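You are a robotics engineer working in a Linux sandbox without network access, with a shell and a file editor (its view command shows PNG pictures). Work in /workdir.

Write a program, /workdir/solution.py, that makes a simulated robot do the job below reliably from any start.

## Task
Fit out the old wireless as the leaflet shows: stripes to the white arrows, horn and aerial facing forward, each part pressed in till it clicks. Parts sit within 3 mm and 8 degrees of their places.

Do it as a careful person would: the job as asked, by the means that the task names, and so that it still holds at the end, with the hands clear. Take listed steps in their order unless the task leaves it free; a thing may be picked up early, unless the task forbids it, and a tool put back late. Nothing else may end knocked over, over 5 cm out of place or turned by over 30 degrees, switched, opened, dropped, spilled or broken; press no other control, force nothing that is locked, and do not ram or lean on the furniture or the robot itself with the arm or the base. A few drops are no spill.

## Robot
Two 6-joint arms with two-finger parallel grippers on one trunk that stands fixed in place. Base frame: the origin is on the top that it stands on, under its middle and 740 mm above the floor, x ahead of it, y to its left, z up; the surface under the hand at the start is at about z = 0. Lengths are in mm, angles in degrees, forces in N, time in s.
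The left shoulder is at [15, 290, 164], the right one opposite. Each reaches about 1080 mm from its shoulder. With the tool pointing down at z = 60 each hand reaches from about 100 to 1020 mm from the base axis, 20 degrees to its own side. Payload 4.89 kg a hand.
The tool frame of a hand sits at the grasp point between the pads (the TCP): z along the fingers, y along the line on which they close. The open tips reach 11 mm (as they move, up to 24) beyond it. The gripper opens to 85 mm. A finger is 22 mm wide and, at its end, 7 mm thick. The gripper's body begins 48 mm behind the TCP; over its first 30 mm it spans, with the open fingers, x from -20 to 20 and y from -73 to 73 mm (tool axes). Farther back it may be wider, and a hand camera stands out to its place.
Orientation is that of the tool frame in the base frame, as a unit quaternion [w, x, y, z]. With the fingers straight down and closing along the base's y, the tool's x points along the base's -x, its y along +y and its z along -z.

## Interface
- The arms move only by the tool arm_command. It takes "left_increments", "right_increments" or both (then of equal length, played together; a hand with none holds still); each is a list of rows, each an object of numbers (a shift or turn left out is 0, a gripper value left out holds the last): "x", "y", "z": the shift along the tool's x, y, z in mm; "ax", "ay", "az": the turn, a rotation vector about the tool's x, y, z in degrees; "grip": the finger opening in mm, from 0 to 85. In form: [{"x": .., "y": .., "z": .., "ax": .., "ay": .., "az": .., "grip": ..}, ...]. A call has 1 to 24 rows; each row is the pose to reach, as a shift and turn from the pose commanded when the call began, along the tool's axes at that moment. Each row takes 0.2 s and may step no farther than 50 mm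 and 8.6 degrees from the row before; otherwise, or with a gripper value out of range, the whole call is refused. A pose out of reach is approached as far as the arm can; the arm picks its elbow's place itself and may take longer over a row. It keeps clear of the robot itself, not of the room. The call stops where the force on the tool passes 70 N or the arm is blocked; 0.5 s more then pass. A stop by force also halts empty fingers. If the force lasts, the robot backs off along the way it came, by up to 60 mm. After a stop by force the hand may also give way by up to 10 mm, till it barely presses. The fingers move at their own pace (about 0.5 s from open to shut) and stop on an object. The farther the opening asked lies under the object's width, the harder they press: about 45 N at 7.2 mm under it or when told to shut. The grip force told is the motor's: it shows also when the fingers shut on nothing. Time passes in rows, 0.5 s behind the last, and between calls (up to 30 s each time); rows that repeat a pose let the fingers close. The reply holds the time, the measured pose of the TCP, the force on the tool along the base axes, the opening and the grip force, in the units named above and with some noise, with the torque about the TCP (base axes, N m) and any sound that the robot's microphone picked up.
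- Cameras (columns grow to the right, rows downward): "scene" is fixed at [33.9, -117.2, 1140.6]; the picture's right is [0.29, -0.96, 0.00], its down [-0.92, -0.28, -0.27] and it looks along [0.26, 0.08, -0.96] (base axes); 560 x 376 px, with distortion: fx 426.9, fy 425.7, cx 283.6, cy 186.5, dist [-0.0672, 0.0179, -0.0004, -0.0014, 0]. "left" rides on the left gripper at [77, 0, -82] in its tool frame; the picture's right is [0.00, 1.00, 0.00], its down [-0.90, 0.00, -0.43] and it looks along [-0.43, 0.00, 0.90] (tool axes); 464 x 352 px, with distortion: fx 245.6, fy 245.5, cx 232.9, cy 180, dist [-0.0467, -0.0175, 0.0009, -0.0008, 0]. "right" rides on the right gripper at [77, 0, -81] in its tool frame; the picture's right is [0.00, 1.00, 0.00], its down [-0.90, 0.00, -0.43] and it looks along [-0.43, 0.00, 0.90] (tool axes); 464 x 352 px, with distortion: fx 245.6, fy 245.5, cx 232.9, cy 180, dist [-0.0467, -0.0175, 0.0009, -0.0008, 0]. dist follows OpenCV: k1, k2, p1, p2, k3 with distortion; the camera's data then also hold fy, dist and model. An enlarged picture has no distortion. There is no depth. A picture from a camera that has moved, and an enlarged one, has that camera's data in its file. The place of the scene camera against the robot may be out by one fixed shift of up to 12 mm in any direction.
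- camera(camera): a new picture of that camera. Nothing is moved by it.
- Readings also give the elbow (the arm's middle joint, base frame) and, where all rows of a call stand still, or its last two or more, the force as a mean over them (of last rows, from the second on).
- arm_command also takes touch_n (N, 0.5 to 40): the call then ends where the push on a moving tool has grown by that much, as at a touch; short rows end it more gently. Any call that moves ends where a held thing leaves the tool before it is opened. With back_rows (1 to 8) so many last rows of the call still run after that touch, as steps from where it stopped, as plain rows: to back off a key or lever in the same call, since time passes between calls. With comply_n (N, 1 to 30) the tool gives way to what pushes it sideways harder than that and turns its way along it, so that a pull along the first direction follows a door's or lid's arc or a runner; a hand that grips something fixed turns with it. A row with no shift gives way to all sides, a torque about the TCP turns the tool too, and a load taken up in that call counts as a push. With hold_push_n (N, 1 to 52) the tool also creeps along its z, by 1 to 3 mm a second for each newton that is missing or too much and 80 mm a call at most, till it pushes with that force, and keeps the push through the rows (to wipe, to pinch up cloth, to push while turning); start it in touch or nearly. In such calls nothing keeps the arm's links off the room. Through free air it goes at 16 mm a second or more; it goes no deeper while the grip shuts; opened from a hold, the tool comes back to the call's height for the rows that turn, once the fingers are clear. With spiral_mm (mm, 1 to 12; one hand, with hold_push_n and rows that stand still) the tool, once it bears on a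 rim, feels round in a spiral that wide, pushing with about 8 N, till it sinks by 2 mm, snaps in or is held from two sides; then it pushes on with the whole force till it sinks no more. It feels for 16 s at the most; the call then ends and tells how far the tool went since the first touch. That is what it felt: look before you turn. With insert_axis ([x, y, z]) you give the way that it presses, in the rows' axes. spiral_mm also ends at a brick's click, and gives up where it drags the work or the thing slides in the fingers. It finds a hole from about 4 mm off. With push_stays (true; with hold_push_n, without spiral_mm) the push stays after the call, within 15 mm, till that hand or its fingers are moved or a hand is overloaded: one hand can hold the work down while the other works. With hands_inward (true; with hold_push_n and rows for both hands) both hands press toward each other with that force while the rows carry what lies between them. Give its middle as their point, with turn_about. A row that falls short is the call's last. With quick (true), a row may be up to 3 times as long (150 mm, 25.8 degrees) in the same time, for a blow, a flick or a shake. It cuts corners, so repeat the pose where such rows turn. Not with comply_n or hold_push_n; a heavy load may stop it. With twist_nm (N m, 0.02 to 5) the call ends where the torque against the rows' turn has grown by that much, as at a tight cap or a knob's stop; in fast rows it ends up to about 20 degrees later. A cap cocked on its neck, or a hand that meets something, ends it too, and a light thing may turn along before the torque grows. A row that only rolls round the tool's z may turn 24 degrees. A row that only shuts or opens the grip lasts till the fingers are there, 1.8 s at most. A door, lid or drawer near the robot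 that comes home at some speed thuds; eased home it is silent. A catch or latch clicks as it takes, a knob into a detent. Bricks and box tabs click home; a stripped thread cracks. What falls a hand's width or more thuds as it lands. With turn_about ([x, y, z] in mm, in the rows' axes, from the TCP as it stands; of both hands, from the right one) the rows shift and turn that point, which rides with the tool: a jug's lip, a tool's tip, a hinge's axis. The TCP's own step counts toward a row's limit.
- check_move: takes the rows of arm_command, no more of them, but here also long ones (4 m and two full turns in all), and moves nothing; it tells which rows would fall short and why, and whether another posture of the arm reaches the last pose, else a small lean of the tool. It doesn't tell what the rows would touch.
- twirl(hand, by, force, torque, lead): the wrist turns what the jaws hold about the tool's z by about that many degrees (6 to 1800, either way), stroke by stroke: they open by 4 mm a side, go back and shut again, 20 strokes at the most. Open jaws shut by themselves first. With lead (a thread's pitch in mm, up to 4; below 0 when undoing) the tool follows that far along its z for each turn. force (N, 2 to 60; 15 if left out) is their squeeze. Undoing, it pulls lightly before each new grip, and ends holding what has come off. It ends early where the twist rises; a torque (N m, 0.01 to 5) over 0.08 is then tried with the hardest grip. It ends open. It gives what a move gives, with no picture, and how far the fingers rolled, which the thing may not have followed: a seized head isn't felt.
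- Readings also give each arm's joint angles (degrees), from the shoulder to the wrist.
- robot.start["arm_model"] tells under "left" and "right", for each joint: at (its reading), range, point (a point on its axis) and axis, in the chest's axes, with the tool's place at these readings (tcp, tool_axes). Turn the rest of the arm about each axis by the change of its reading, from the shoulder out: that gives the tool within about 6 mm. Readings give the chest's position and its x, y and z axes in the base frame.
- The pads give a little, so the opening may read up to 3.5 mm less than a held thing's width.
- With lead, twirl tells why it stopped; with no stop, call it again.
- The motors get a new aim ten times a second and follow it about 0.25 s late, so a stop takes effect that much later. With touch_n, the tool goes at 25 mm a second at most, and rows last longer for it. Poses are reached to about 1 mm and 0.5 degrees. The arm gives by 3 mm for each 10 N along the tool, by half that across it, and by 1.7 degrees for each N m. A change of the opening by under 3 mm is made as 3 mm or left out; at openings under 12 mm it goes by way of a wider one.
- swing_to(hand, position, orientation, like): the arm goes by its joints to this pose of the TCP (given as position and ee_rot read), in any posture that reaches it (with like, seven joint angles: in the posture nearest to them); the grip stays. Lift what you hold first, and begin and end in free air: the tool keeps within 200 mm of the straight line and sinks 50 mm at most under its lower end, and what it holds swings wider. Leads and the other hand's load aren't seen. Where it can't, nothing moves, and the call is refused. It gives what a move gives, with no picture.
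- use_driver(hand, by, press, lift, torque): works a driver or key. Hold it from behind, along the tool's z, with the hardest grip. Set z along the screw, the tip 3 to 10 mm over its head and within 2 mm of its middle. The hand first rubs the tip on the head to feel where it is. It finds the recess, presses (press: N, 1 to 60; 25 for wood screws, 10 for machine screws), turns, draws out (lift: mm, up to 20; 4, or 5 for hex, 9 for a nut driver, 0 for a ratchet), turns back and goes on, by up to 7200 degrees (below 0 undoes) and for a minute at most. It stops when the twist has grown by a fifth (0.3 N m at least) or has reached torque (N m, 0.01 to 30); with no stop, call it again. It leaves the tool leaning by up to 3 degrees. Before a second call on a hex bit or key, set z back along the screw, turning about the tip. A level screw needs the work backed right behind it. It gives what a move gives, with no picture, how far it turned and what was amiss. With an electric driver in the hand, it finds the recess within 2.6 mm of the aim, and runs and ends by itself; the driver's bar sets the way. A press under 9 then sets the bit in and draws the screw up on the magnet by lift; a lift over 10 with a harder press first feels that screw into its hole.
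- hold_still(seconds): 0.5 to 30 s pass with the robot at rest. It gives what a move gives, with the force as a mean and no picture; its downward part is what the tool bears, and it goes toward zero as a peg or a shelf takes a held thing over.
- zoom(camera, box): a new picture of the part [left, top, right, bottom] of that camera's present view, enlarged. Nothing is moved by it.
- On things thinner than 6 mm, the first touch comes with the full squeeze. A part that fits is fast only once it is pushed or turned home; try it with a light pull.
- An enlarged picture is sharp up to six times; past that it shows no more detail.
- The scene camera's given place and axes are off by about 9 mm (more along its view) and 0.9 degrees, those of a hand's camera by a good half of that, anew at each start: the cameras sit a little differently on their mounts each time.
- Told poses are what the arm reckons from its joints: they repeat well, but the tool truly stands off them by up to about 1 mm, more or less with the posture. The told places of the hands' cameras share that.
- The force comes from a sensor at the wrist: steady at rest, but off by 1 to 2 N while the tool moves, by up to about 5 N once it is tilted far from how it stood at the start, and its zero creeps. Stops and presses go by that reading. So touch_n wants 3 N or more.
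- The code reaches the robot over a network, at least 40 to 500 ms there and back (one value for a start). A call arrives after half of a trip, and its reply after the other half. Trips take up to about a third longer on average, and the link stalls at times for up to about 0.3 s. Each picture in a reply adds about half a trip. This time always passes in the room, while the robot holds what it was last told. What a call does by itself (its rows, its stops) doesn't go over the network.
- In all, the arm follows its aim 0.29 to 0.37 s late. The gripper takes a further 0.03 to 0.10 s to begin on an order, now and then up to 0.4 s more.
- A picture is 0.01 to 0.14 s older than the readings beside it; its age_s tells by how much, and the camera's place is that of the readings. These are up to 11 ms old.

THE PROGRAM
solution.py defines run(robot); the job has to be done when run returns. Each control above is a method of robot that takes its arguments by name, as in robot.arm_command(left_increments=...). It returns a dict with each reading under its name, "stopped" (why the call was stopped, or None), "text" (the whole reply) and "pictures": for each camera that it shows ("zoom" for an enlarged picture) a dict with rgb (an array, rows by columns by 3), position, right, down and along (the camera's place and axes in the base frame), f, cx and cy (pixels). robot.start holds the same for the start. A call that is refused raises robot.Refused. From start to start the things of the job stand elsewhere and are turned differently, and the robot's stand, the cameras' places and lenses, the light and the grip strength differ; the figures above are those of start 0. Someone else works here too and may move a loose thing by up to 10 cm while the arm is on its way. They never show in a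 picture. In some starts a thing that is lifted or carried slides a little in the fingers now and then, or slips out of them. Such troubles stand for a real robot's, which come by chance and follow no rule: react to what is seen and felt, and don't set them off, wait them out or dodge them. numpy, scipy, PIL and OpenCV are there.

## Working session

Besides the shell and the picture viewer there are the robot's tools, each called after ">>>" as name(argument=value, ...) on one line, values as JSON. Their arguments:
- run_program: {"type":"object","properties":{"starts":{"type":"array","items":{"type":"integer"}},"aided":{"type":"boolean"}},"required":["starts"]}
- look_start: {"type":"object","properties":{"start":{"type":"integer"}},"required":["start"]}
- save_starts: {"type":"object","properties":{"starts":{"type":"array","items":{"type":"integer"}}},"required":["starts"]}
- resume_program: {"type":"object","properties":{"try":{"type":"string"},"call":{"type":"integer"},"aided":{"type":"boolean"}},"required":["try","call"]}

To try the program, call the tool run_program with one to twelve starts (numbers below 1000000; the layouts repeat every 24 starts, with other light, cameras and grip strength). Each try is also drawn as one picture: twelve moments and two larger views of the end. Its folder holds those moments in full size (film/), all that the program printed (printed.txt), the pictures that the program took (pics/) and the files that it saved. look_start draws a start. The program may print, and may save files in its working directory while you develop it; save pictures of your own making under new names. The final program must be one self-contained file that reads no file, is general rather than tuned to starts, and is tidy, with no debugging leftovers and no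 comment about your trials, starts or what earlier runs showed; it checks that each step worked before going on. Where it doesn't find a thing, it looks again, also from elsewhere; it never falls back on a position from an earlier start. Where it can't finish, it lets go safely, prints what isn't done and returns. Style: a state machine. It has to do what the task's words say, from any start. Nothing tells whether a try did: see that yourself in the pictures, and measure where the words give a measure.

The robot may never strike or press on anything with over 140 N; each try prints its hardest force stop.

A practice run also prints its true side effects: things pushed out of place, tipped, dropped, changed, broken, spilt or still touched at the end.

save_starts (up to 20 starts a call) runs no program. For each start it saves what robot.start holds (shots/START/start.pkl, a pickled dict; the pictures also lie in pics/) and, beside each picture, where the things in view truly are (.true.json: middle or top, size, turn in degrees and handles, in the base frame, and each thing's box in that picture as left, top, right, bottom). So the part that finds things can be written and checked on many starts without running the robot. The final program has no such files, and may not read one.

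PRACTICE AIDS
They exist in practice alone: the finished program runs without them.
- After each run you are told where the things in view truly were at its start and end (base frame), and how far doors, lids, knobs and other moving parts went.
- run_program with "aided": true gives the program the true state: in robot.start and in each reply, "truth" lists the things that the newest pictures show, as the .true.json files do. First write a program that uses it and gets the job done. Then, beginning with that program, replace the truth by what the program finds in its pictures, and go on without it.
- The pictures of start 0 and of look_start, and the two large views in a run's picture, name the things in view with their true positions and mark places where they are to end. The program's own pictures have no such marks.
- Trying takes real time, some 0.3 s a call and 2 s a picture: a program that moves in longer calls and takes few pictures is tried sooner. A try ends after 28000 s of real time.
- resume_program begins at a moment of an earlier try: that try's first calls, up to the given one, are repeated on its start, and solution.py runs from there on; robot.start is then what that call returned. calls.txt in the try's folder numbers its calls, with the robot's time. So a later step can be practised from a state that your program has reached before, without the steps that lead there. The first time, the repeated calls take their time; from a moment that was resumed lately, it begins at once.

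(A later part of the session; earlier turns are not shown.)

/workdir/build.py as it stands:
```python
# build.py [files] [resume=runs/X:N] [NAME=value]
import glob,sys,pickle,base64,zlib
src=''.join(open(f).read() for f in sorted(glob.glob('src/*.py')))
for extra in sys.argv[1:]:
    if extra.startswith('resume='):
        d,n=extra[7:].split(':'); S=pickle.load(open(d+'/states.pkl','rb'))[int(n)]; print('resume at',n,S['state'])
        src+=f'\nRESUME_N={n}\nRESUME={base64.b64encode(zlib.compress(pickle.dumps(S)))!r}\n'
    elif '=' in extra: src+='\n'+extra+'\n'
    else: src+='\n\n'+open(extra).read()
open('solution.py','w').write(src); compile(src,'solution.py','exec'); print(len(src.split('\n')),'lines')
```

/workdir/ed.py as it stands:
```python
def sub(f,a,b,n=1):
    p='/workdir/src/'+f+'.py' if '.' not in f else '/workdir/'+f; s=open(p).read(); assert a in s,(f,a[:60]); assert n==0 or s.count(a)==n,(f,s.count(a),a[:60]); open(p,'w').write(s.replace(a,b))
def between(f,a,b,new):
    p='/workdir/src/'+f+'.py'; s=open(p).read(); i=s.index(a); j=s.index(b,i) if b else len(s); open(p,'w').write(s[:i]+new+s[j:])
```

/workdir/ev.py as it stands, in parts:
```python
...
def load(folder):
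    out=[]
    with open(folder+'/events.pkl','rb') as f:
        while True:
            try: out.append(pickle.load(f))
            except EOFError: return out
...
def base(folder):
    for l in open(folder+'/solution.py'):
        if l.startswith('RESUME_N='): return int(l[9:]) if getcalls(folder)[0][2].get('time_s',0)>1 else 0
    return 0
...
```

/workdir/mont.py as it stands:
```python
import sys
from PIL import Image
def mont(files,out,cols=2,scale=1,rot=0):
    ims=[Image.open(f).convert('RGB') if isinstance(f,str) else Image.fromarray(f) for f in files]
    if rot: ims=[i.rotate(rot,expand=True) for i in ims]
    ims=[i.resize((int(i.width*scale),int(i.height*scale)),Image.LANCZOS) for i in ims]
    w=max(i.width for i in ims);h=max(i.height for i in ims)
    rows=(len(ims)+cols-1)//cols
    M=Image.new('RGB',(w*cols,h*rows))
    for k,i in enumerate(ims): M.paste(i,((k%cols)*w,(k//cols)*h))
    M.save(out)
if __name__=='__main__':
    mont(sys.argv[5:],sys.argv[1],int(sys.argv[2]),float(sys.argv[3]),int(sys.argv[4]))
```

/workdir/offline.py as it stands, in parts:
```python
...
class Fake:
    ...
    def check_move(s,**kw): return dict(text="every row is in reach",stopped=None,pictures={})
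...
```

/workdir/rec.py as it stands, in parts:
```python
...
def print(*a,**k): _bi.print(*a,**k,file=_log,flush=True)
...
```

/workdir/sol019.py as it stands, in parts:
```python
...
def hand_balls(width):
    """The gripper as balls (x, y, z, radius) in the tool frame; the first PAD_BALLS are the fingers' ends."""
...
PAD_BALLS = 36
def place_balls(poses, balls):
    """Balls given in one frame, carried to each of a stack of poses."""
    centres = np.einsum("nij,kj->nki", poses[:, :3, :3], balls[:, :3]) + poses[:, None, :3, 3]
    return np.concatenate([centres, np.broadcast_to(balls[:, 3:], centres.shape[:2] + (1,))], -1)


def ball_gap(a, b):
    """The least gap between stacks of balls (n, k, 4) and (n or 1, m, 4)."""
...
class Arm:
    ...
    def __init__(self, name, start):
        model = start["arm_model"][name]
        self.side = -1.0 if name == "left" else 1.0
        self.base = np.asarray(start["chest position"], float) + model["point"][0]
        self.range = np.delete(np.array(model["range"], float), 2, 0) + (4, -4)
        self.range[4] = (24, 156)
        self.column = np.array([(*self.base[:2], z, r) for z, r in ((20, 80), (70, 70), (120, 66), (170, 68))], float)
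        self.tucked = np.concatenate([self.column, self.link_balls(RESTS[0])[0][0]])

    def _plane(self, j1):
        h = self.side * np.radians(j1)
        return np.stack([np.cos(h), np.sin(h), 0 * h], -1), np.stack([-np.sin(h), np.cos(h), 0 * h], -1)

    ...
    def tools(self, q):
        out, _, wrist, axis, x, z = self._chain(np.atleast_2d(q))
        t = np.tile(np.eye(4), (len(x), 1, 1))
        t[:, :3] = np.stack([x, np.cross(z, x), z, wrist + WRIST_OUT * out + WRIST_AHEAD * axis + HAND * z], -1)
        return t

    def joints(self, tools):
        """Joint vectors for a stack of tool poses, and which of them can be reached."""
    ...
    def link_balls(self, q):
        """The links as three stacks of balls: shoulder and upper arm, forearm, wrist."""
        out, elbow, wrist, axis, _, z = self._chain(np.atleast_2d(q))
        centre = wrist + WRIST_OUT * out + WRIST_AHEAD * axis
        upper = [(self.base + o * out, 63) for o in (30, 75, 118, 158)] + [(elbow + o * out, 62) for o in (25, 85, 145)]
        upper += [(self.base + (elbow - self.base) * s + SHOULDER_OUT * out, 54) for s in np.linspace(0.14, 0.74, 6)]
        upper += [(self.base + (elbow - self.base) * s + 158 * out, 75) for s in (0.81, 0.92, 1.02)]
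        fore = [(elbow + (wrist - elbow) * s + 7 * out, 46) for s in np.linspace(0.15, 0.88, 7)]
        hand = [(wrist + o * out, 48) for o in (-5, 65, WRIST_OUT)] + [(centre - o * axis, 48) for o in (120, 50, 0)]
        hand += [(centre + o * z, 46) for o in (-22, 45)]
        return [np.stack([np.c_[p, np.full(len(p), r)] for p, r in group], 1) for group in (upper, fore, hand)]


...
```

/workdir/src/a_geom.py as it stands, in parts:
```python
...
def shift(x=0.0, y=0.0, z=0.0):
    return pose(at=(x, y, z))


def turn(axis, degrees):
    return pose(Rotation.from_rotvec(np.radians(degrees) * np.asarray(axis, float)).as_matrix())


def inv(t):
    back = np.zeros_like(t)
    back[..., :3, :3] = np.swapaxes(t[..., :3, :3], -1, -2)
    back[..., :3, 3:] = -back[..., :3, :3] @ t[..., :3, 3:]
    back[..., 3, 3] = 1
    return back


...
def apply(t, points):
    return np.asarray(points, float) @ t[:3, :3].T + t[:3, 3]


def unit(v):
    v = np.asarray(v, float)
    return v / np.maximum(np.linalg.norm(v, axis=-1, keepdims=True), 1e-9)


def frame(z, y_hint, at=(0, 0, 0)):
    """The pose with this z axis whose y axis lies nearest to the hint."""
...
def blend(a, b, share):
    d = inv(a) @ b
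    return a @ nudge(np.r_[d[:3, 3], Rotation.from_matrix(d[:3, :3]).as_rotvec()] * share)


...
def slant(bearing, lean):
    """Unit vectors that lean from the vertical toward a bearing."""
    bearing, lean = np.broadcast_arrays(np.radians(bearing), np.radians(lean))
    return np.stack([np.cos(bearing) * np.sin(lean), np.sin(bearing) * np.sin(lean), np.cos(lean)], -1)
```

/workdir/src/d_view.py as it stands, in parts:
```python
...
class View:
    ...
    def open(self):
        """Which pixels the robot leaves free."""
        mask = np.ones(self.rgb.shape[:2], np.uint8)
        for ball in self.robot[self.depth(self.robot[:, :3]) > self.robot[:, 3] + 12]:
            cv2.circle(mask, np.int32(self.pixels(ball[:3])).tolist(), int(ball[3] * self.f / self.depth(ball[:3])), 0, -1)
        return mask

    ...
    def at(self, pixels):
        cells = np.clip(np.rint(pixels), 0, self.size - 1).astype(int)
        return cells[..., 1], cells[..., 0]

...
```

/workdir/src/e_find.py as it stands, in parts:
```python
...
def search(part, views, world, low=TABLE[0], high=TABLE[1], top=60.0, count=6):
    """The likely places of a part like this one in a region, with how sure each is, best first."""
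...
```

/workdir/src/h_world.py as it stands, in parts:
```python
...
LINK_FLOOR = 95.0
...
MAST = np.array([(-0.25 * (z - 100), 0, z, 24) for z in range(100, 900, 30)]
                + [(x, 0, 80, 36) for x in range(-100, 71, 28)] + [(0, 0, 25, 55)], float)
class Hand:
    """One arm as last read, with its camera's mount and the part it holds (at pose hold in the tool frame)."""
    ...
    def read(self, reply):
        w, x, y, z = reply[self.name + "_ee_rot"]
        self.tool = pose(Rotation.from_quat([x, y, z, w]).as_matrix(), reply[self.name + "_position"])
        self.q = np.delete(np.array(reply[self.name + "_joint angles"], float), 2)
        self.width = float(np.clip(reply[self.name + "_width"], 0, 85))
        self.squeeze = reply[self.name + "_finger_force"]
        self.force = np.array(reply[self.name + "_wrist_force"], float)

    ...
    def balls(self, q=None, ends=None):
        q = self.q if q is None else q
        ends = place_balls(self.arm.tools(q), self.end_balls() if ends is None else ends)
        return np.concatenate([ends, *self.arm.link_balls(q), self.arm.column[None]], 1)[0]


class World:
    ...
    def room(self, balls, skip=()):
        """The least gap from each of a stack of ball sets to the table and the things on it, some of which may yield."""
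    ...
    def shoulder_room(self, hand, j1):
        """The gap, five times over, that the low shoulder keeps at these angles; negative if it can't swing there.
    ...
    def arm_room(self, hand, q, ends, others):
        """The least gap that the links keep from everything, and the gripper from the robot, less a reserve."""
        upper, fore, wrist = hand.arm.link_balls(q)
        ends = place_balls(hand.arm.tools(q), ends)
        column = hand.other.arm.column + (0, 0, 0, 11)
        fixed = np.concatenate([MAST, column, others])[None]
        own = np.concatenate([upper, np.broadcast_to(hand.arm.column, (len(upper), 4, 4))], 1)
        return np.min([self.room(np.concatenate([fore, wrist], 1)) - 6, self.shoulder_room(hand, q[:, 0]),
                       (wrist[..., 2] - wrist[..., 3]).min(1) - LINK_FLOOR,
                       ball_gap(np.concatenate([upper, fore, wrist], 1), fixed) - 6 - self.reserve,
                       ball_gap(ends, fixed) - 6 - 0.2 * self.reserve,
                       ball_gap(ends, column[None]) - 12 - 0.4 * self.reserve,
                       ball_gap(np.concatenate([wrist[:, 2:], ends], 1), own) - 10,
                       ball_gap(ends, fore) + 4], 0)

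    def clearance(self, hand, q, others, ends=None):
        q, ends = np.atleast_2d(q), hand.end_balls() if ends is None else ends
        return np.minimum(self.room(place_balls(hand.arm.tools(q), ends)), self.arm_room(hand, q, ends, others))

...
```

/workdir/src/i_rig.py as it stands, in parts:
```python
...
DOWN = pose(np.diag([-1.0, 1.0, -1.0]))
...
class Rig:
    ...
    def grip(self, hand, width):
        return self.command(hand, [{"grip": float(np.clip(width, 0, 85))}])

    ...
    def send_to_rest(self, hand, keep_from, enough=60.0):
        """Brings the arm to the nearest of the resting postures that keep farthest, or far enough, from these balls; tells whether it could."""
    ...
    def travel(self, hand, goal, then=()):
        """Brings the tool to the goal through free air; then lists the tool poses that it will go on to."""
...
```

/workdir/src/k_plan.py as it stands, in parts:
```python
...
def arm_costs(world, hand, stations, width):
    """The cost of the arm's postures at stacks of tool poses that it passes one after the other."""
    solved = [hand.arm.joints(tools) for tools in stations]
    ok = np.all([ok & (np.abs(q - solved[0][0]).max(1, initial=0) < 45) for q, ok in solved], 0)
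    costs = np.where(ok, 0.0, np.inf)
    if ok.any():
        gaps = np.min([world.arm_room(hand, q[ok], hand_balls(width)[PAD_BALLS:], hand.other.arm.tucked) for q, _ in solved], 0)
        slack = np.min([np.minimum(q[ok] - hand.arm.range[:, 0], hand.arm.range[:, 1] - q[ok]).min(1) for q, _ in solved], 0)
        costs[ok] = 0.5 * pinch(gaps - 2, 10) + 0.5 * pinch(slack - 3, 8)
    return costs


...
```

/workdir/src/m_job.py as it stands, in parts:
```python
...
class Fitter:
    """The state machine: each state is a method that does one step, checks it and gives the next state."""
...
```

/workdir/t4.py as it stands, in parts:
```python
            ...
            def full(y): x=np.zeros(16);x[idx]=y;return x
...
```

```bash
cd /workdir && export OMP_NUM_THREADS=1 OPENBLAS_NUM_THREADS=1 && cat > probe.py <<'E'
import pickle as _pk, re as _re
def run(robot):
    F=Fitter(robot); rig=F.rig; F.set.place=None; W=World([]); rng=np.random.default_rng(int(abs(robot.start['left_position'][1])*1000)); out=[]
    for hand in rig.hands:
        other=hand.other; rig.send_to_rest(other,np.array([[(400,0,100,350)]],float),300)
        rig.travel(hand,shift(380,-hand.arm.side*150,380)@DOWN)
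        for width in (0,34,62):
            rig.grip(hand,width); n=0
            while n<N:
                own=rng.random()<.55; base=(hand if own else other).arm.base
                b=rng.uniform(-100,45)*np.sign(base[1]); at=np.r_[base[:2]+rng.uniform(90,190)*slant(b,90)[:2],rng.uniform(12,110)]
                T=frame(-slant(rng.uniform(0,360),rng.uniform(0,68)),X,at)@turn(Z,rng.uniform(0,360))
                way=unit(np.r_[base[:2]-at[:2],0]); line=np.array([shift(*(way*s))@T for s in np.arange(-36,25,3.5)])
                q,ok=hand.arm.joints(line)
                if not ok.all(): continue
                ends=place_balls(line,hand_balls(width))
                if (ends[...,2]-ends[...,3]).min()<0: continue
                def gaps(q):
                    u,f,w=hand.arm.link_balls(q); e=place_balls(hand.arm.tools(q),hand_balls(width)); o=other.balls()[None]
                    body=np.concatenate([u,np.broadcast_to(hand.arm.column,(len(u),4,4))],1); A=np.concatenate([w[:,2:],e],1)
                    return np.min([ball_gap(A,body),ball_gap(np.concatenate([u,f,w,e],1),o),ball_gap(np.concatenate([u,f,w,e],1),MAST[None])-6,ball_gap(e,f)+25],0)
                g=gaps(q)
                if g[0]<32 or g[-1]>6: continue
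                via=np.linspace(hand.q,q[0],7)[1:-1]
                if gaps(np.linspace(hand.q,q[0],30)).min()<28: continue
                steps=inv(hand.tool)@np.concatenate([hand.arm.tools(via),line])
                nums=np.c_[steps[:,:3,3],Rotation.from_matrix(steps[:,:3,:3]).as_rotvec(degrees=True)]
                try: r=robot.check_move(**{hand.name+'_increments':[dict(zip(("x","y","z","ax","ay","az"),map(float,row))) for row in nums]})
                except robot.Refused as e: print('refused',e); continue
                n+=1; out.append(dict(hand=hand.name,width=hand.width,q=q,line=line,other=other.q,other_width=other.width,text=r['text'],own=own,g=g))
                if len(out)<3: print(r['text'][:700])
            _pk.dump((robot.start['arm_model'],robot.start['chest position'],out),open('probe.pkl','wb'))
    print(len(out))
E
python build.py probe.py N=130; python - <<'E'
import re
from offline import *
exec(open('probe.py').read()); N=2
t=time.time(); run(Fake(0)); print(time.time()-t)
E
```

```text
2643 lines
every row is in reach
every row is in reach
12
0.9074785709381104
```

>>> run_program(starts=[0,1], aided=true)

```text
start 0: the program ran to its end; ended at 188 s after 794 calls; force stops 0; side effects: none; picture: runs/023_start0/film.png
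truly, at the start (base frame, mm): wireless set middle [353.0, 71.0, 47.0], turned 81.0 degrees; radio valve middle [478.0, 288.0, 22.0], turned 59.0 degrees; radio valve middle [388.0, 437.0, 27.0], turned -26.0 degrees; radio valve middle [232.0, 433.0, 27.0], turned 101.0 degrees; output valve middle [302.0, 401.0, 27.0], turned -39.0 degrees; plug-in coil middle [395.0, -142.0, 20.0], turned 22.0 degrees; plug-in coil middle [330.0, -325.0, 55.0], turned -90.0 degrees; plug-in coil middle [330.0, -175.0, 58.0], turned -90.0 degrees; small knob middle [290.0, -236.0, 23.0], turned -3.0 degrees; large tuning knob middle [181.0, -324.0, 20.0], turned 120.0 degrees; small knob middle [218.0, -160.0, 23.0], turned -106.0 degrees; loudspeaker horn middle [345.0, 306.0, 34.0], turned -89.0 degrees; frame aerial middle [430.0, -250.0, 110.0], turned -70.0 degrees; blue t-shirt middle [602.0, 96.0, 32.0], its own corners (two of the hem, then the upper outer ends) [[681.0, 100.0, 1.0], [609.0, 92.0, 1.0], [553.0, 194.0, 1.0], [657.0, 19.0, 1.0]], the middle of its top edge [518.0, 118.0, 5.0], 20% lying open; leaflet middle [596.0, -266.0, 133.0], turned -88.0 degrees; coil board middle [330.0, -250.0, 18.0], turned -90.0 degrees
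truly, at the end (base frame, mm): wireless set middle [353.0, 71.0, 47.0], turned 81.0 degrees; radio valve middle [478.0, 288.0, 22.0], turned 59.0 degrees; radio valve middle [388.0, 437.0, 27.0], turned -26.0 degrees; radio valve middle [232.0, 433.0, 27.0], turned 101.0 degrees; output valve middle [302.0, 401.0, 27.0], turned -39.0 degrees; plug-in coil middle [395.0, -142.0, 20.0], turned 22.0 degrees; plug-in coil middle [330.0, -325.0, 55.0], turned -90.0 degrees; plug-in coil middle [330.0, -175.0, 58.0], turned -90.0 degrees; small knob middle [290.0, -236.0, 23.0], turned -3.0 degrees; large tuning knob middle [181.0, -324.0, 20.0], turned 120.0 degrees; small knob middle [218.0, -160.0, 23.0], turned -106.0 degrees; loudspeaker horn middle [345.0, 306.0, 34.0], turned -89.0 degrees; frame aerial middle [430.0, -250.0, 110.0], turned -70.0 degrees; leaflet middle [596.0, -266.0, 133.0], turned -88.0 degrees; coil board middle [330.0, -250.0, 18.0], turned -90.0 degrees
left hand would fall short: row 18, 19, 20, 21, 22, 23 (row 18: the arm would meet the other arm; short by 3.0 mm and 0.0 degrees; no clear posture reaches the last pose from here)
left hand would fall short: row 18, 19, 20, 21, 22, 23 (row 18: the arm would meet the robot's body; short by 3.0 mm and 0.0 degrees; no clear posture reaches the last pose from here)
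780

start 1: the program ran to its end; ended at 146 s after 796 calls; force stops 0; side effects: none; picture: runs/023_start1/film.png
truly, at the start (base frame, mm): wireless set middle [329.0, -40.0, 47.0], turned -92.0 degrees; radio valve middle [430.0, 240.0, 63.0], turned -65.0 degrees; output valve middle [244.0, 326.0, 27.0], turned 158.0 degrees; plug-in coil middle [251.0, -370.0, 20.0], turned -25.0 degrees; plug-in coil middle [317.0, -431.0, 55.0], turned -93.0 degrees; plug-in coil middle [323.0, -281.0, 58.0], turned -93.0 degrees; small knob middle [234.0, -277.0, 23.0], turned -123.0 degrees; large tuning knob middle [181.0, -354.0, 23.0], turned 96.0 degrees; small knob middle [409.0, -274.0, 23.0], turned 162.0 degrees; loudspeaker horn middle [180.0, 234.0, 50.0], turned -153.0 degrees; frame aerial middle [420.0, -361.0, 110.0], turned -73.0 degrees; blue t-shirt middle [602.0, -5.0, 32.0], its own corners (two of the hem, then the upper outer ends) [[681.0, 0.0, 1.0], [609.0, -9.0, 1.0], [553.0, 94.0, 1.0], [657.0, -81.0, 1.0]], the middle of its top edge [518.0, 18.0, 5.0], 20% lying open; leaflet middle [596.0, -367.0, 133.0], turned -91.0 degrees; coil board middle [320.0, -356.0, 18.0], turned -93.0 degrees
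truly, at the end (base frame, mm): wireless set middle [329.0, -40.0, 47.0], turned -92.0 degrees; radio valve middle [430.0, 240.0, 63.0], turned -65.0 degrees; radio valve middle [299.0, 380.0, 27.0], turned 27.0 degrees; radio valve middle [300.0, 236.0, 27.0], turned -16.0 degrees; output valve middle [244.0, 326.0, 27.0], turned 158.0 degrees; plug-in coil middle [251.0, -370.0, 20.0], turned -25.0 degrees; plug-in coil middle [317.0, -431.0, 55.0], turned -93.0 degrees; plug-in coil middle [323.0, -281.0, 58.0], turned -93.0 degrees; small knob middle [234.0, -277.0, 23.0], turned -123.0 degrees; large tuning knob middle [181.0, -354.0, 23.0], turned 96.0 degrees; small knob middle [409.0, -274.0, 23.0], turned 162.0 degrees; loudspeaker horn middle [180.0, 234.0, 50.0], turned -153.0 degrees; frame aerial middle [420.0, -361.0, 110.0], turned -73.0 degrees; leaflet middle [596.0, -367.0, 133.0], turned -91.0 degrees; coil board middle [320.0, -356.0, 18.0], turned -93.0 degrees; blue t-shirt middle [602.0, -5.0, 32.0], its own corners (two of the hem, then the upper outer ends) [[681.0, 0.0, 1.0], [609.0, -9.0, 1.0], [553.0, 94.0, 1.0], [657.0, -81.0, 1.0]], the middle of its top edge [518.0, 18.0, 5.0], 20% lying open
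left hand would fall short: row 10, 11, 12, 13, 14, 15, 16, 17, 18, 19, 20, 21, 22, 23 (row 10: the arm would meet the robot's body; short by 3.0 mm and 0.0 degrees; no clear posture reaches the last pose from here; it does with the tool turned by [8.0, 28.0, -7.0] degrees about the base axes)
left hand would fall short: row 18, 19, 20, 21, 22, 23 (row 18: the arm would meet the robot's body; short by 4.0 mm and 0.0 degrees; no clear posture reaches the last pose from here; it does with the tool turned by [15.0, 1.0, 0.0] degrees about the base axes)
780
```

```bash
cd /workdir && export OMP_NUM_THREADS=1 OPENBLAS_NUM_THREADS=1 && cat > pr.py <<'E'
from dev import *
import re,collections
def probes():
    R=[]
    for f in sorted(glob.glob('runs/*/probe.pkl')):
        am,ch,out=pickle.load(open(f,'rb')); st={'arm_model':am,'chest position':ch}; H={n:Hand(n,st) for n in('left','right')}; H['left'].other,H['right'].other=H['right'],H['left']
        for o in out:
            m=re.search(r'\(row (\d+): ([^;]*); short by ([\d.]+) mm and ([\d.]+)',o['text']); h=H[o['hand']]
            o['h']=h; o['why']=m and m.group(2); o['k']=int(m.group(1))-6 if m else None; o['short']=m and float(m.group(3)); R.append(o)
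    return R
if __name__=='__main__':
    R=probes(); print(collections.Counter((o['own'],o['why'],None if o['k'] is None else o['k']<=0) for o in R)); print(collections.Counter(o['short'] for o in R))
    print(R[0]['h'].arm.base, len(hand_balls(0)))
    for own in (True,False):
      for why in ("the arm would meet the robot's body","the arm would meet the other arm","the arm would meet itself"):
        G=collections.defaultdict(list)
        for o in R:
            if o['own']==own and o['why']==why and o['k']>0:
                h=o['h']; k=o['k']; q=o['q'][k-1:k]; A=np.concatenate([place_balls(h.arm.tools(q),hand_balls(o['width'])),h.arm.link_balls(q)[2]],1)[0]
                B=(h if own else h.other).arm.column; D=np.linalg.norm(A[:,None,:3]-B[None,:,:3],axis=2)-A[:,None,3]-B[None,:,3]; i,j=np.unravel_index(D.argmin(),D.shape)
                G['pad' if i<36 else 'link' if i<58 else int(i),int(j)].append(D.min())
        print(own,why)
        for k,v in sorted(G.items(),key=str): print('  ',k,len(v),np.percentile(v,[0,10,50,90,100]).round())
E
python pr.py; python - <<'E'
from dev import *
print(np.c_[np.arange(66),hand_balls(34)][36:].round().astype(int).tolist())
E
```

```text
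Counter({(True, "the arm would meet the robot's body", False): 758, (False, 'the arm would meet the other arm', False): 284, (False, "the arm would meet the robot's body", False): 269, (False, 'joint 6 at its end (1 is at the shoulder)', True): 98, (True, "the arm would meet the robot's body", True): 53, (False, None, None): 37, (True, 'joint 6 at its end (1 is at the shoulder)', True): 32, (True, None, None): 23, (False, 'joint 3 at its end (1 is at the shoulder)', True): 3, (False, 'the arm would meet the other arm', True): 2, (False, "the arm would meet the robot's body", True): 1})
Counter({4.0: 389, 6.0: 363, 5.0: 324, 3.0: 236, None: 60, 18.0: 17, 21.0: 14, 16.0: 12, 23.0: 11, 22.0: 9, 17.0: 8, 12.0: 8, 13.0: 8, 20.0: 7, 24.0: 7, 19.0: 6, 32.0: 6, 14.0: 6, 25.0: 6, 15.0: 5, 26.0: 3, 33.0: 3, 46.0: 3, 47.0: 3, 45.0: 3, 7.0: 3, 27.0: 3, 30.0: 2, 62.0: 2, 11.0: 2, 41.0: 2, 35.0: 2, 55.0: 2, 40.0: 2, 38.0: 2, 9.0: 2, 58.0: 2, 36.0: 2, 50.0: 2, 52.0: 1, 31.0: 1, 54.0: 1, 59.0: 1, 39.0: 1, 81.0: 1, 51.0: 1, 67.0: 1, 10.0: 1, 37.0: 1, 28.0: 1, 57.0: 1, 42.0: 1})
[ 60.  419.9 163.9] 66
True the arm would meet the robot's body
   ('link', 0) 7 [22. 29. 58. 68. 68.]
   ('link', 1) 11 [15. 22. 24. 71. 84.]
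   ('link', 2) 31 [ 9. 14. 26. 54. 71.]
   ('link', 3) 97 [ 9. 14. 45. 70. 82.]
   ('pad', 0) 243 [ 5. 16. 27. 55. 90.]
   ('pad', 1) 185 [-10.   7.  26.  49.  98.]
   ('pad', 2) 32 [ 6.  7. 14. 49. 61.]
   (62, 1) 1 [74. 74. 74. 74. 74.]
   (62, 2) 5 [ 2. 18. 52. 68. 77.]
   (62, 3) 87 [ 6. 11. 36. 64. 78.]
   (63, 1) 1 [101. 101. 101. 101. 101.]
   (63, 3) 10 [37. 51. 68. 93. 94.]
   (64, 3) 12 [28. 38. 62. 74. 92.]
   (66, 3) 36 [34. 35. 52. 73. 85.]
True the arm would meet the other arm
True the arm would meet itself
False the arm would meet the robot's body
   ('link', 0) 10 [22. 22. 26. 28. 29.]
   ('link', 1) 16 [11. 14. 22. 27. 31.]
   ('link', 2) 36 [-6.  9. 16. 25. 31.]
   ('link', 3) 19 [ 8.  8. 17. 23. 25.]
   ('pad', 0) 118 [-2. 12. 22. 29. 33.]
   ('pad', 1) 40 [ 9. 11. 21. 31. 32.]
   ('pad', 2) 5 [ 5.  5.  7. 18. 19.]
   (62, 1) 1 [17. 17. 17. 17. 17.]
   (62, 2) 2 [16. 16. 18. 20. 21.]
   (62, 3) 13 [ 5.  5. 15. 24. 28.]
   (63, 2) 1 [22. 22. 22. 22. 22.]
   (63, 3) 1 [23. 23. 23. 23. 23.]
   (64, 3) 6 [13. 15. 22. 26. 28.]
   (73, 3) 1 [15. 15. 15. 15. 15.]
False the arm would meet the other arm
   ('link', 1) 1 [10. 10. 10. 10. 10.]
   ('link', 2) 30 [-10.   2.  12.  28.  43.]
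   ('link', 3) 84 [-4.  3. 10. 18. 49.]
   ('pad', 0) 2 [ 5.  6. 11. 16. 17.]
   ('pad', 1) 11 [-7. -6.  3. 12. 13.]
   ('pad', 2) 10 [ 0.  4.  6. 12. 15.]
   (59, 3) 1 [14. 14. 14. 14. 14.]
   (60, 3) 1 [17. 17. 17. 17. 17.]
   (62, 2) 16 [ 2.  5.  8. 13. 24.]
   (62, 3) 58 [-6. -4.  5. 15. 25.]
   (63, 2) 5 [ 9.  9. 16. 28. 35.]
   (63, 3) 19 [ 6.  6. 13. 22. 34.]
   (64, 2) 9 [13. 13. 15. 18. 19.]
   (64, 3) 16 [ 5.  9. 14. 19. 39.]
   (65, 2) 4 [ 8. 10. 16. 20. 22.]
   (65, 3) 14 [ 7. 10. 13. 33. 39.]
   (73, 3) 3 [13. 14. 18. 21. 22.]
False the arm would meet itself
[[36, -6, 25, -21, 11], [37, -6, 40, -26, 11], [38, 6, 25, -21, 11], [39, 6, 40, -26, 11], [40, 0, 49, -47, 15], [41, 0, 56, -65, 15], [42, 0, 62, -80, 15], [43, -10, 18, -54, 10], [44, 10, 18, -54, 10], [45, 0, 14, -66, 19], [46, 0, 24, -86, 23], [47, -6, -25, -21, 11], [48, -6, -40, -26, 11], [49, 6, -25, -21, 11], [50, 6, -40, -26, 11], [51, 0, -49, -47, 15], [52, 0, -56, -65, 15], [53, 0, -62, -80, 15], [54, -10, -18, -54, 10], [55, 10, -18, -54, 10], [56, 0, -14, -66, 19], [57, 0, -24, -86, 23], [58, 0, 0, -66, 19], [59, 0, 0, -120, 43], [60, 0, 0, -150, 43], [61, 50, 0, -118, 14], [62, 79, 0, -97, 27], [63, -43, -7, -92, 15], [64, -43, 7, -92, 15], [65, -40, 0, -108, 20]]
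```

```bash
cd /workdir && export OMP_NUM_THREADS=1 OPENBLAS_NUM_THREADS=1 && cat > t69.py <<'E'
from pr import *
from scipy.optimize import least_squares
R=[o for o in probes() if not o['own'] and o['why']=="the arm would meet the robot's body" and o['k']>0]
T=np.array([blend(o['line'][o['k']-1],o['line'][o['k']],.5) for o in R]); B=np.array([o['h'].other.arm.base*(1,1,0) for o in R]); Wd=np.array([o['width'] for o in R])
T[:,:3,3]-=B
rng=np.random.default_rng(0)
def model(x,ng,nc):
    g=x[:4*ng].reshape(-1,4); c=x[4*ng:].reshape(-1,2)
    G=place_balls(T,np.concatenate([g,g*(1,-1,1,1)])); C=np.c_[np.zeros((nc,2)),c][None]
    return ball_gap(G,C)
for ng,nc in ((1,2),(2,2),(3,3),(4,3),(5,4)):
    best=None
    for t in range(14):
        g=np.c_[rng.normal(0,15,ng),rng.uniform(0,30,ng),np.linspace(0,-100,ng),np.full(ng,35)]
        if ng>2: g[-1]=(77,0,-90,35)
        c=np.c_[np.linspace(20,160,nc)+rng.normal(0,10,nc),np.full(nc,75)]
        r=least_squares(model,np.r_[g.ravel(),c.ravel()],args=(ng,nc),loss='soft_l1',f_scale=1.5,max_nfev=60)
        if best is None or r.cost<best.cost: best=r
    e=best.fun; print(ng,nc,'rms',e.std().round(1),'med',np.median(np.abs(e)).round(1),[e[np.abs(Wd-w)<5].mean().round(1) for w in(0,34,62)]); print(best.x[:4*ng].reshape(-1,4).round().tolist(),best.x[4*ng:].reshape(-1,2).round().tolist())
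E
time python t69.py
```

```text
1 2 rms 9.2 med 5.8 [np.float64(-4.0), np.float64(1.7), np.float64(4.7)]
[[1.0, 20.0, -13.0, 7.0]] [[47.0, 116.0], [186.0, 78.0]]
2 2 rms 7.5 med 4.3 [np.float64(-5.8), np.float64(1.0), np.float64(4.5)]
[[0.0, 20.0, 7.0, 53.0], [-1.0, 37.0, -62.0, 72.0]] [[43.0, 59.0], [125.0, 38.0]]
3 3 rms 7.0 med 3.8 [np.float64(-5.5), np.float64(1.3), np.float64(3.7)]
[[0.0, 20.0, 7.0, 34.0], [-6.0, 50.0, -58.0, 40.0], [95.0, -41.0, -71.0, 15.0]] [[-1.0, 65.0], [43.0, 77.0], [122.0, 58.0]]
4 3 rms 6.9 med 3.7 [np.float64(-5.4), np.float64(1.3), np.float64(3.5)]
[[-0.0, 21.0, 7.0, -12.0], [-2.0, 51.0, -67.0, -5.0], [-38.0, 80.0, -37.0, -51.0], [90.0, -32.0, -79.0, -23.0]] [[40.0, 73.0], [42.0, 124.0], [128.0, 104.0]]
5 4 rms 6.9 med 3.8 [np.float64(-5.4), np.float64(1.3), np.float64(3.5)]
[[-0.0, 21.0, 8.0, 31.0], [-10.0, 13.0, -36.0, 27.0], [-35.0, 77.0, -38.0, -3.0], [-3.0, 51.0, -66.0, 39.0], [88.0, 31.0, -78.0, 22.0]] [[17.0, 70.0], [42.0, 80.0], [82.0, 32.0], [127.0, 60.0]]
real	0m17.431s
user	0m17.378s
sys	0m0.044s
```

```bash
cd /workdir && export OMP_NUM_THREADS=1 OPENBLAS_NUM_THREADS=1 && cat > t69.py <<'E'
from pr import *
from scipy.optimize import least_squares
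R=[o for o in probes() if not o['own'] and o['why']=="the arm would meet the robot's body" and o['k']>0]
T=np.array([blend(o['line'][o['k']-1],o['line'][o['k']],.5) for o in R]); B=np.array([o['h'].other.arm.base*(1,1,0) for o in R]); Wd=np.array([o['width'] for o in R])
T[:,:3,3]-=B
G0=np.concatenate([place_balls(t[None],hand_balls(w)) for t,w in zip(T,Wd)]); G0[:,:,1]*=np.sign(B[:,1:2])
grp=np.r_[np.zeros(36),[1,1,1,1,2,2,2,3,3,3,3]*2,[3,4,4,5,5,6,6,6]].astype(int)
rng=np.random.default_rng(0)
def model(x,nc):
    G=G0.copy(); G[...,3]+=np.r_[0,x[:6]][grp]; return np.r_[ball_gap(G,x[6:].reshape(1,-1,4)),x[:6]*.1]
for nc in (2,3,4,6):
    best=None
    for t in range(8):
        c=np.c_[rng.normal(0,10,(nc,2)),np.linspace(20,160,nc)+rng.normal(0,10,nc),np.full(nc,85)]
        r=least_squares(model,np.r_[np.zeros(6),c.ravel()],args=(nc,),loss='soft_l1',f_scale=1.5,max_nfev=60)
        if best is None or r.cost<best.cost: best=r
    e=best.fun[:-6]; print(nc,'rms',e.std().round(1),'med',np.median(np.abs(e)).round(1),[e[np.abs(Wd-w)<5].mean().round(1) for w in(0,34,62)]); print(best.x[:6].round(),best.x[6:].reshape(-1,4).round().tolist())
E
time python t69.py
```

```text
2 rms 4.6 med 3.1 [np.float64(-0.9), np.float64(-0.4), np.float64(-0.3)]
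[-0. -0.  0. -0. -6. 14.] [[-1.0, -3.0, 45.0, 97.0], [-27.0, 13.0, 169.0, 103.0]]
3 rms 3.3 med 1.4 [np.float64(0.8), np.float64(-0.1), np.float64(0.5)]
[-2. -4.  0. -0. -9.  8.] [[58.0, 7.0, 51.0, 44.0], [29.0, -43.0, 53.0, 52.0], [-56.0, 26.0, 177.0, 134.0]]
4 rms 2.0 med 1.3 [np.float64(-0.1), np.float64(-0.0), np.float64(0.1)]
[-3. -3.  0.  8. -8.  2.] [[32.0, -45.0, 53.0, 49.0], [-27.0, -26.0, 51.0, 74.0], [58.0, 7.0, 51.0, 44.0], [-10.0, 4.0, 173.0, 89.0]]
6 rms 2.0 med 1.4 [np.float64(-0.0), np.float64(0.0), np.float64(0.0)]
[-3. -4. -0.  4. -5.  9.] [[32.0, -45.0, 53.0, 49.0], [58.0, 7.0, 51.0, 44.0], [-27.0, -27.0, 51.0, 73.0], [-24.0, 21.0, 100.0, 68.0], [-13.0, 18.0, 125.0, 84.0], [-8.0, -12.0, 167.0, 76.0]]
real	0m32.658s
user	0m24.881s
sys	0m7.757s
```

```bash
cd /workdir && export OMP_NUM_THREADS=1 OPENBLAS_NUM_THREADS=1 && cat > t70.py <<'E'
from pr import *
from scipy.optimize import least_squares
R=[o for o in probes() if o['why'] and 'meet' in o['why'] and o['k']>0]
def frames(arm,q):
    "column, shoulder, upper arm frames: axes (ahead,out,up), possibly mirrored"
    ahead,across=arm._plane(q[:1]); ahead=ahead[0]; out=arm.side*across[0]; j2=np.radians(q[1]); F=np.tile(np.eye(4),(3,1,1))
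    F[0,:3]=np.c_[X,-arm.side*Y,Z,arm.base*(1,1,0)]; F[1,:3]=np.c_[ahead,out,Z,arm.base]
    F[2,:3]=np.c_[np.cos(j2)*ahead-np.sin(j2)*Z,out,np.sin(j2)*ahead+np.cos(j2)*Z,arm.base]; return F
G=[];kind=[]
for o in R:
    h=o['h']; q=(o['q'][o['k']-1]+o['q'][o['k']])/2; A=np.concatenate([place_balls(h.arm.tools(q),hand_balls(o['width'])),h.arm.link_balls(q)[2][:,2:]],1)[0]
    F=frames(h.arm,q) if o['own'] else frames(h.other.arm,o['other'])
    G.append([np.c_[apply(np.linalg.inv(f),A[:,:3]),A[:,3]] for f in F]); kind.append(0 if o['own'] else 1 if 'body' in o['why'] else 2)
G=np.array(G); kind=np.array(kind); print(G.shape)
grp=np.r_[np.zeros(36),[1,1,1,1,2,2,2,3,3,3,3]*2,[3,4,4,5,5,6,6,6],[7]*6].astype(int); NG=8
keep=np.r_[[0,4,10,14,17,18,22,28,32,35],np.arange(36,72)]; G=G[:,:,keep]; grp=grp[keep]
def gaps(off,S,L):
    D=np.stack([np.linalg.norm(G[:,l,:,:3]-s[:3],axis=2)-G[:,l,:,3]-s[3]-off[grp]-(l>0)*(kind==2)[:,None]*off[NG] for s,l in zip(S,L)],2)
    f=D.reshape(len(D),-1).argmin(1); i,j=np.unravel_index(f,D.shape[1:]); return D[np.arange(len(D)),i,j],i,j
def fit(off,S,L,n=25):
    L=np.array(L); best=None
    for it in range(n):
        e,i,j=gaps(off,S,L); c=np.log1p((e/2.5)**2).sum()
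        if best is None or c<best[0]: best=(c,off.copy(),S.copy())
        w=1/np.sqrt(1+(e/(2.5+8*.7**it))**2); J=np.zeros((len(e),NG+1+4*len(S))); r=np.arange(len(e)); J[r,grp[i]]=-1; J[:,0]=0; J[:,NG]=-1.*((kind==2)&(L[j]>0))
        u=unit(G[r,L[j],i,:3]-S[j,:3])
        for a in range(3): J[r,NG+1+4*j+a]=-u[:,a]
        J[r,NG+1+4*j+3]=-1; A=J*w[:,None]; d=np.linalg.solve(A.T@A+np.eye(J.shape[1])*.3,-A.T@(e*w))
        off=off+.8*d[:NG+1]; S=S+.8*d[NG+1:].reshape(-1,4)
    return best
off=np.zeros(NG+1); S=np.array([(32,-45,53,49),(58,7,51,44),(-27,-27,51,73),(0,0,170,70),(0,70,0,70),(0,138,0,75),(0,138,90,65),(0,138,180,65),(0,138,280,65),(0,150,380,80)],float); L=[0,0,0,1,1,2,2,2,2,2]
c,off,S=fit(off,S,L,40); rng=np.random.default_rng(0)
for add in range(40):
    e,i,j=gaps(off,S,np.array(L)); cands=[]
    if add%3==0: print(len(S),round(c),[(np.median(np.abs(e[kind==k])).round(1),np.percentile(e[kind==k],[2,10,90,98]).round().tolist()) for k in range(3)],flush=True)
    for t in range(4):
        if t<3:
            m=rng.choice(len(e),p=(p:=np.clip(np.abs(e)-3,0,15))/p.sum()); l=L[j[m]]; g=G[m,l,i[m]]; u=unit(S[j[m],:3]-g[:3]); S2=S.copy()
            if e[m]<0: S2[j[m],3]+=e[m]; new=np.r_[S[j[m],:3]+rng.normal(0,25,3),S[j[m],3]-25]
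            else: new=np.r_[g[:3]+u*(g[3]+45),45]
            S2=np.r_[S2,[new]]; L2=L+[l if rng.random()<.9 else l]
        else:
            k=np.argmin(np.bincount(j,minlength=len(S))+rng.random(len(S))*8); S2=np.delete(S,k,0); L2=L[:k]+L[k+1:]
        r=fit(off,S2,L2,14); cands.append((r[0]+14*len(S2),r,L2))
    b=min(cands,key=lambda c:c[0])
    if b[0]<c+14*len(S): (c,off,S),L=b[1],b[2]
e,i,j=gaps(off,S,np.array(L)); print(off.round()); 
for k in np.lexsort((S[:,2],L)): print(L[k],S[k].round(),(j==k).sum())
pickle.dump((off,S,L),open('robotfit.pkl','wb'))
E
time python t70.py
```

```text
(1311, 3, 72, 4)
10 908 [(np.float64(1.9), [-10.0, -4.0, 4.0, 9.0]), (np.float64(1.3), [-6.0, -3.0, 3.0, 5.0]), (np.float64(2.5), [-11.0, -5.0, 4.0, 6.0])]
9 876 [(np.float64(1.9), [-9.0, -4.0, 4.0, 9.0]), (np.float64(1.5), [-5.0, -3.0, 3.0, 5.0]), (np.float64(2.0), [-11.0, -5.0, 3.0, 5.0])]
6 876 [(np.float64(1.9), [-9.0, -4.0, 4.0, 9.0]), (np.float64(1.5), [-5.0, -3.0, 3.0, 5.0]), (np.float64(2.0), [-11.0, -5.0, 3.0, 5.0])]
6 876 [(np.float64(1.9), [-9.0, -4.0, 4.0, 9.0]), (np.float64(1.5), [-5.0, -3.0, 3.0, 5.0]), (np.float64(2.0), [-11.0, -5.0, 3.0, 5.0])]
7 835 [(np.float64(1.8), [-9.0, -4.0, 3.0, 6.0]), (np.float64(1.6), [-5.0, -3.0, 3.0, 6.0]), (np.float64(2.0), [-11.0, -5.0, 3.0, 5.0])]
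8 817 [(np.float64(1.7), [-8.0, -4.0, 3.0, 5.0]), (np.float64(1.6), [-5.0, -3.0, 3.0, 6.0]), (np.float64(1.9), [-10.0, -5.0, 3.0, 5.0])]
7 815 [(np.float64(1.7), [-9.0, -4.0, 3.0, 5.0]), (np.float64(1.5), [-5.0, -3.0, 3.0, 6.0]), (np.float64(1.9), [-10.0, -5.0, 3.0, 5.0])]
7 815 [(np.float64(1.7), [-9.0, -4.0, 3.0, 5.0]), (np.float64(1.5), [-5.0, -3.0, 3.0, 6.0]), (np.float64(1.9), [-10.0, -5.0, 3.0, 5.0])]
8 794 [(np.float64(1.6), [-9.0, -4.0, 3.0, 6.0]), (np.float64(1.5), [-4.0, -2.0, 3.0, 5.0]), (np.float64(1.8), [-10.0, -5.0, 3.0, 5.0])]
8 794 [(np.float64(1.6), [-9.0, -4.0, 3.0, 6.0]), (np.float64(1.5), [-4.0, -2.0, 3.0, 5.0]), (np.float64(1.8), [-10.0, -5.0, 3.0, 5.0])]
8 794 [(np.float64(1.6), [-9.0, -4.0, 3.0, 6.0]), (np.float64(1.5), [-4.0, -2.0, 3.0, 5.0]), (np.float64(1.8), [-10.0, -5.0, 3.0, 5.0])]
8 794 [(np.float64(1.6), [-9.0, -4.0, 3.0, 6.0]), (np.float64(1.5), [-4.0, -2.0, 3.0, 5.0]), (np.float64(1.8), [-10.0, -5.0, 3.0, 5.0])]
8 794 [(np.float64(1.6), [-9.0, -4.0, 3.0, 6.0]), (np.float64(1.5), [-4.0, -2.0, 3.0, 5.0]), (np.float64(1.8), [-10.0, -5.0, 3.0, 5.0])]
8 794 [(np.float64(1.6), [-9.0, -4.0, 3.0, 6.0]), (np.float64(1.5), [-4.0, -2.0, 3.0, 5.0]), (np.float64(1.8), [-10.0, -5.0, 3.0, 5.0])]
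[  0.  -2.  -6.  11.  -3. -10.  -3. -13.   0.]
0 [58.  8. 50. 45.] 162
0 [ 35. -47.  52.  46.] 293
0 [-26. -39.  56.  61.] 44
0 [29. 53. 61. 44.] 37
0 [79. 16. 63. 24.] 55
1 [  3.   5. -15.  79.] 213
1 [-10.  18.  12.  90.] 100
2 [ -0. 134.  -9.  82.] 407
real	0m36.073s
user	0m35.970s
sys	0m0.092s
```

```bash
cd /workdir && export OMP_NUM_THREADS=1 OPENBLAS_NUM_THREADS=1 && cat > x1.py <<'E'
from ed import *
sub('g_arm','''        self.tucked = np''','''        # The robot keeps the grippers out of these balls round its foot.
        self.guard = np.array([(*(self.base * (1, 1, 0) + 58 * slant(self.side * bearing, 90) + 52 * Z), 41) for bearing in range(-8, 300, 60)]
                              + [(*(self.base - 12 * Z), 77)])
        self.tucked = np''')
sub('g_arm','''for o in (30, 75, 118, 158)] + [(elbow + o * out, 62) for o in (25, 85, 145)]
''','''for o in (30, 75, 118, 158)] + [(self.base + 134 * out - 9 * Z, 75)]
        upper += [(elbow + o * out, 62) for o in (25, 85, 145)]
''')
between('h_world','        column = hand.other.arm.column + (0, 0, 0, 11)','    def clearance','''        links, fixed = np.concatenate([upper, fore, wrist], 1), np.concatenate([MAST, others])[None]
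        guards, own = np.concatenate([hand.arm.guard, hand.other.arm.guard])[None], np.concatenate([wrist[:, 2:] - (0, 0, 0, 8), ends], 1)
        return np.min([self.room(np.concatenate([fore, wrist], 1)) - 6, self.shoulder_room(hand, q[:, 0]),
                       (wrist[..., 2] - wrist[..., 3]).min(1) - LINK_FLOOR,
                       ball_gap(links, fixed) - 6 - self.reserve,
                       np.minimum(ball_gap(ends, fixed) - 7, ball_gap(own, upper) - 8) - 0.5 * self.reserve,
                       ball_gap(own, guards) - 6 - 0.5 * self.reserve,
                       ball_gap(ends, fore) + 4], 0)

''')
sub('k_plan','hand_balls(width)[PAD_BALLS:], hand.other.arm.tucked)','hand_balls(width), hand.other.arm.tucked)')
E
python x1.py; cat > t71.py <<'E'
from pr import *
import h_dummy if False else None
E
cat > t71.py <<'E'
from pr import *
W=World([]); g=World.room.__globals__; g['LINK_FLOOR']=-999; W.shoulder_room=lambda h,j:0*j+99
D=collections.defaultdict(list)
for o in probes():
    h=o['h']; h.other.q=o['other']; h.other.width=o['other_width']; h.other.load=None
    if o['why'] and 'meet' in o['why'] and o['k']>0:
        q=(o['q'][o['k']-1]+o['q'][o['k']])/2; D[o['own'],o['why'][-10:],h.name].append(W.arm_room(h,q[None],hand_balls(o['width']),h.other.balls())[0])
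    elif o['why'] is None: D['free'].append(W.arm_room(h,o['q'][-1:],hand_balls(o['width']),h.other.balls())[0])
for k,v in D.items(): print(k,len(v),np.percentile(v,[0,2,10,50,90,98,100]).round())
E
python t71.py; sed -n 1,110p src/b_shape.py
```

```text
(False, ' other arm', 'left') 136 [-24. -19. -14.  -6.  -0.   2.   6.]
(True, "bot's body", 'left') 363 [-37. -13.  -9.  -2.   2.   6.   9.]
(False, "bot's body", 'left') 151 [-20.  -9.  -7.  -3.   1.   3.   4.]
free 60 [-18. -17. -16.  -7.  -3.  -0.   1.]
(True, "bot's body", 'right') 395 [-19. -13.  -8.  -2.   2.   4.   7.]
(False, ' other arm', 'right') 148 [-23. -16. -14.  -6.   0.   4.   7.]
(False, "bot's body", 'right') 118 [-12.  -9.  -4.  -1.   2.   4.   4.]


# ---------------------------------------------------------------- shapes

def lathe(colour, profile, at=np.eye(4), sides=28):
    """A turned piece from (radius, height) pairs, as a colour and a stack of rings."""
    a = np.arange(sides) * 2 * np.pi / sides
    return colour, apply(at, [np.column_stack([r * np.cos(a), r * np.sin(a), 0 * a + z]) for r, z in profile])


def rod(colour, radius, low, high, at=np.eye(4), sides=28):
    return lathe(colour, [(0, low), (radius, low), (radius, high), (0, high)], at, sides)


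def block(colour, xs, ys, zs, at=np.eye(4)):
    square = np.array([(xs[0], ys[0]), (xs[1], ys[0]), (xs[1], ys[1]), (xs[0], ys[1])], float)
    middle = np.tile(square.mean(0), (4, 1))
    rings = [np.c_[xy, np.full(4, z)] for xy, z in ((middle, zs[0]), (square, zs[0]), (square, zs[1]), (middle, zs[1]))]
    return colour, apply(at, rings)


def tube(colour, path, sides=20):
    """A bent pipe through (y, z, radius) stations in the plane x = 0."""
    path = np.array(path, float)
    centres = np.c_[np.zeros(len(path)), path[:, :2]]
    ways = np.gradient(centres, axis=0)
    return colour, np.array([lathe(colour, [(r, 0)], frame(w, np.cross(w, X), c), sides)[1][0]
                             for c, w, r in zip(centres, ways, path[:, 2])])


class Shape:
    """A rigid thing: its edges and skin for matching pictures, and a distance field.

    The last few pieces, as many as unseen, only take up room."""

    def __init__(self, pieces, cell=1.0, unseen=0):
        self.pieces, self.cell = pieces, cell
        edges, skin = [], []
        for colour, rings in pieces[:len(pieces) - unseen]:
            edges += self._edges(COLOURS.index(colour), rings)
            skin.append(self._skin(COLOURS.index(colour), rings))
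        self.edge_at, self.edge_way, self.edge_faces, self.edge_sides, self.edge_colour = \
            (np.concatenate(column) for column in zip(*edges))
        self.edge_sharp = (self.edge_faces[:, 0] * self.edge_faces[:, 1]).sum(1) < 0.6
        self.skin_at, self.skin_normal, self.skin_area, self.skin_colour = \
            (np.concatenate(column) for column in zip(*skin))
        self._bound(np.concatenate([rings.reshape(-1, 3) for _, rings in pieces]))

    def _bound(self, corners):
        self.low, self.high = corners.min(0), corners.max(0)
        self.middle = (self.low + self.high) / 2
        self.reach = np.linalg.norm(corners - self.middle, axis=1).max()
        self.corners = corners[ConvexHull(corners).vertices]
        self.origin = self.low - 12 * self.cell

    @staticmethod
    def _faces(rings):
        after = np.roll(rings, -1, 1)
        normals = np.cross(after[1:] - rings[:-1], rings[1:] - after[:-1])
        return after, normals / 2, (rings[1:] + rings[:-1] + after[1:] + after[:-1]) / 4

    def _edges(self, colour, rings):
        after, normals, centres = self._faces(rings)
        normals, found = unit(normals), []
        along = (rings[:-1], rings[1:], normals, np.roll(normals, 1, 1), centres, np.roll(centres, 1, 1))
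        around = (rings[1:-1], after[1:-1], normals[:-1], normals[1:], centres[:-1], centres[1:])
        for group in (along, around):
            a, b, n1, n2, c1, c2 = (v.reshape(-1, 3) for v in group)
            count = np.ceil(np.linalg.norm(b - a, axis=1) / 2.5).astype(int) * ((n1 * n2).sum(1) < 0.9999)
            i = np.repeat(np.arange(len(a)), count)
            share = (np.arange(len(i)) - np.repeat(np.cumsum(count) - count, count) + 0.5) / count[i]
            sides = np.stack([c1, c2], 1) - ((a + b) / 2)[:, None]
            found.append((a[i] + (b - a)[i] * share[:, None], (b - a)[i] / count[i, None],
                          np.stack([n1, n2], 1)[i], unit(sides)[i], np.full(len(i), colour)))
        return found

    def _skin(self, colour, rings):
        after, normals, _ = self._faces(rings)
        a, b, c, d, normals = (v.reshape(-1, 3) for v in (rings[:-1], after[:-1], rings[1:], after[1:], normals))
        area = np.linalg.norm(normals, axis=1)
        count = int(np.clip(area.sum() / 12, 12, 1500))
        steps = (np.arange(count) + 0.5)[:, None]
        i = np.searchsorted(np.cumsum(area), steps[:, 0] * area.sum() / count)
        u, v = steps * 0.7549 % 1, steps * 0.5698 % 1
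        points = (a[i] * (1 - u) + b[i] * u) * (1 - v) + (c[i] * (1 - u) + d[i] * u) * v
        return points, unit(normals[i]), np.full(count, area.sum() / count), np.full(count, colour)

    def _fill(self, inside):
        for _, rings in self.pieces:
            for pair in zip(rings[:-1], rings[1:]):
                points = np.concatenate(pair)
                if np.linalg.svd(points - points.mean(0))[1][2] < 0.01:
                    continue
                planes = np.unique(ConvexHull(points).equations.round(4), axis=0)
                box = tuple(slice(int(a), int(b) + 2) for a, b in
                            zip(*((np.array([points.min(0), points.max(0)]) - self.origin) / self.cell)))
                cells = np.moveaxis(np.mgrid[box], 0, -1) * self.cell + self.origin
                inside[box] |= (cells @ planes[:, :3].T + planes[:, 3]).max(-1) <= 0.01

    @cached_property
    def _field(self):
        inside = np.zeros(np.ceil((self.high - self.low) / self.cell).astype(int) + 25, bool)
        self._fill(inside)
        field, across = np.zeros(inside.shape, np.float32), np.indices(inside.shape[1:])
        for sign, cells in ((-1, inside), (1, ~inside)):
            nearest = ndimage.distance_transform_edt(cells, return_distances=False, return_indices=True)
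            for k, layer in enumerate(cells):
                field[k] += layer * sign * (np.sqrt((nearest[0, k] - k) ** 2 + ((nearest[1:, k] - across) ** 2).sum(0)) - 0.5)
            del nearest
        return field * np.float32(self.cell)
```

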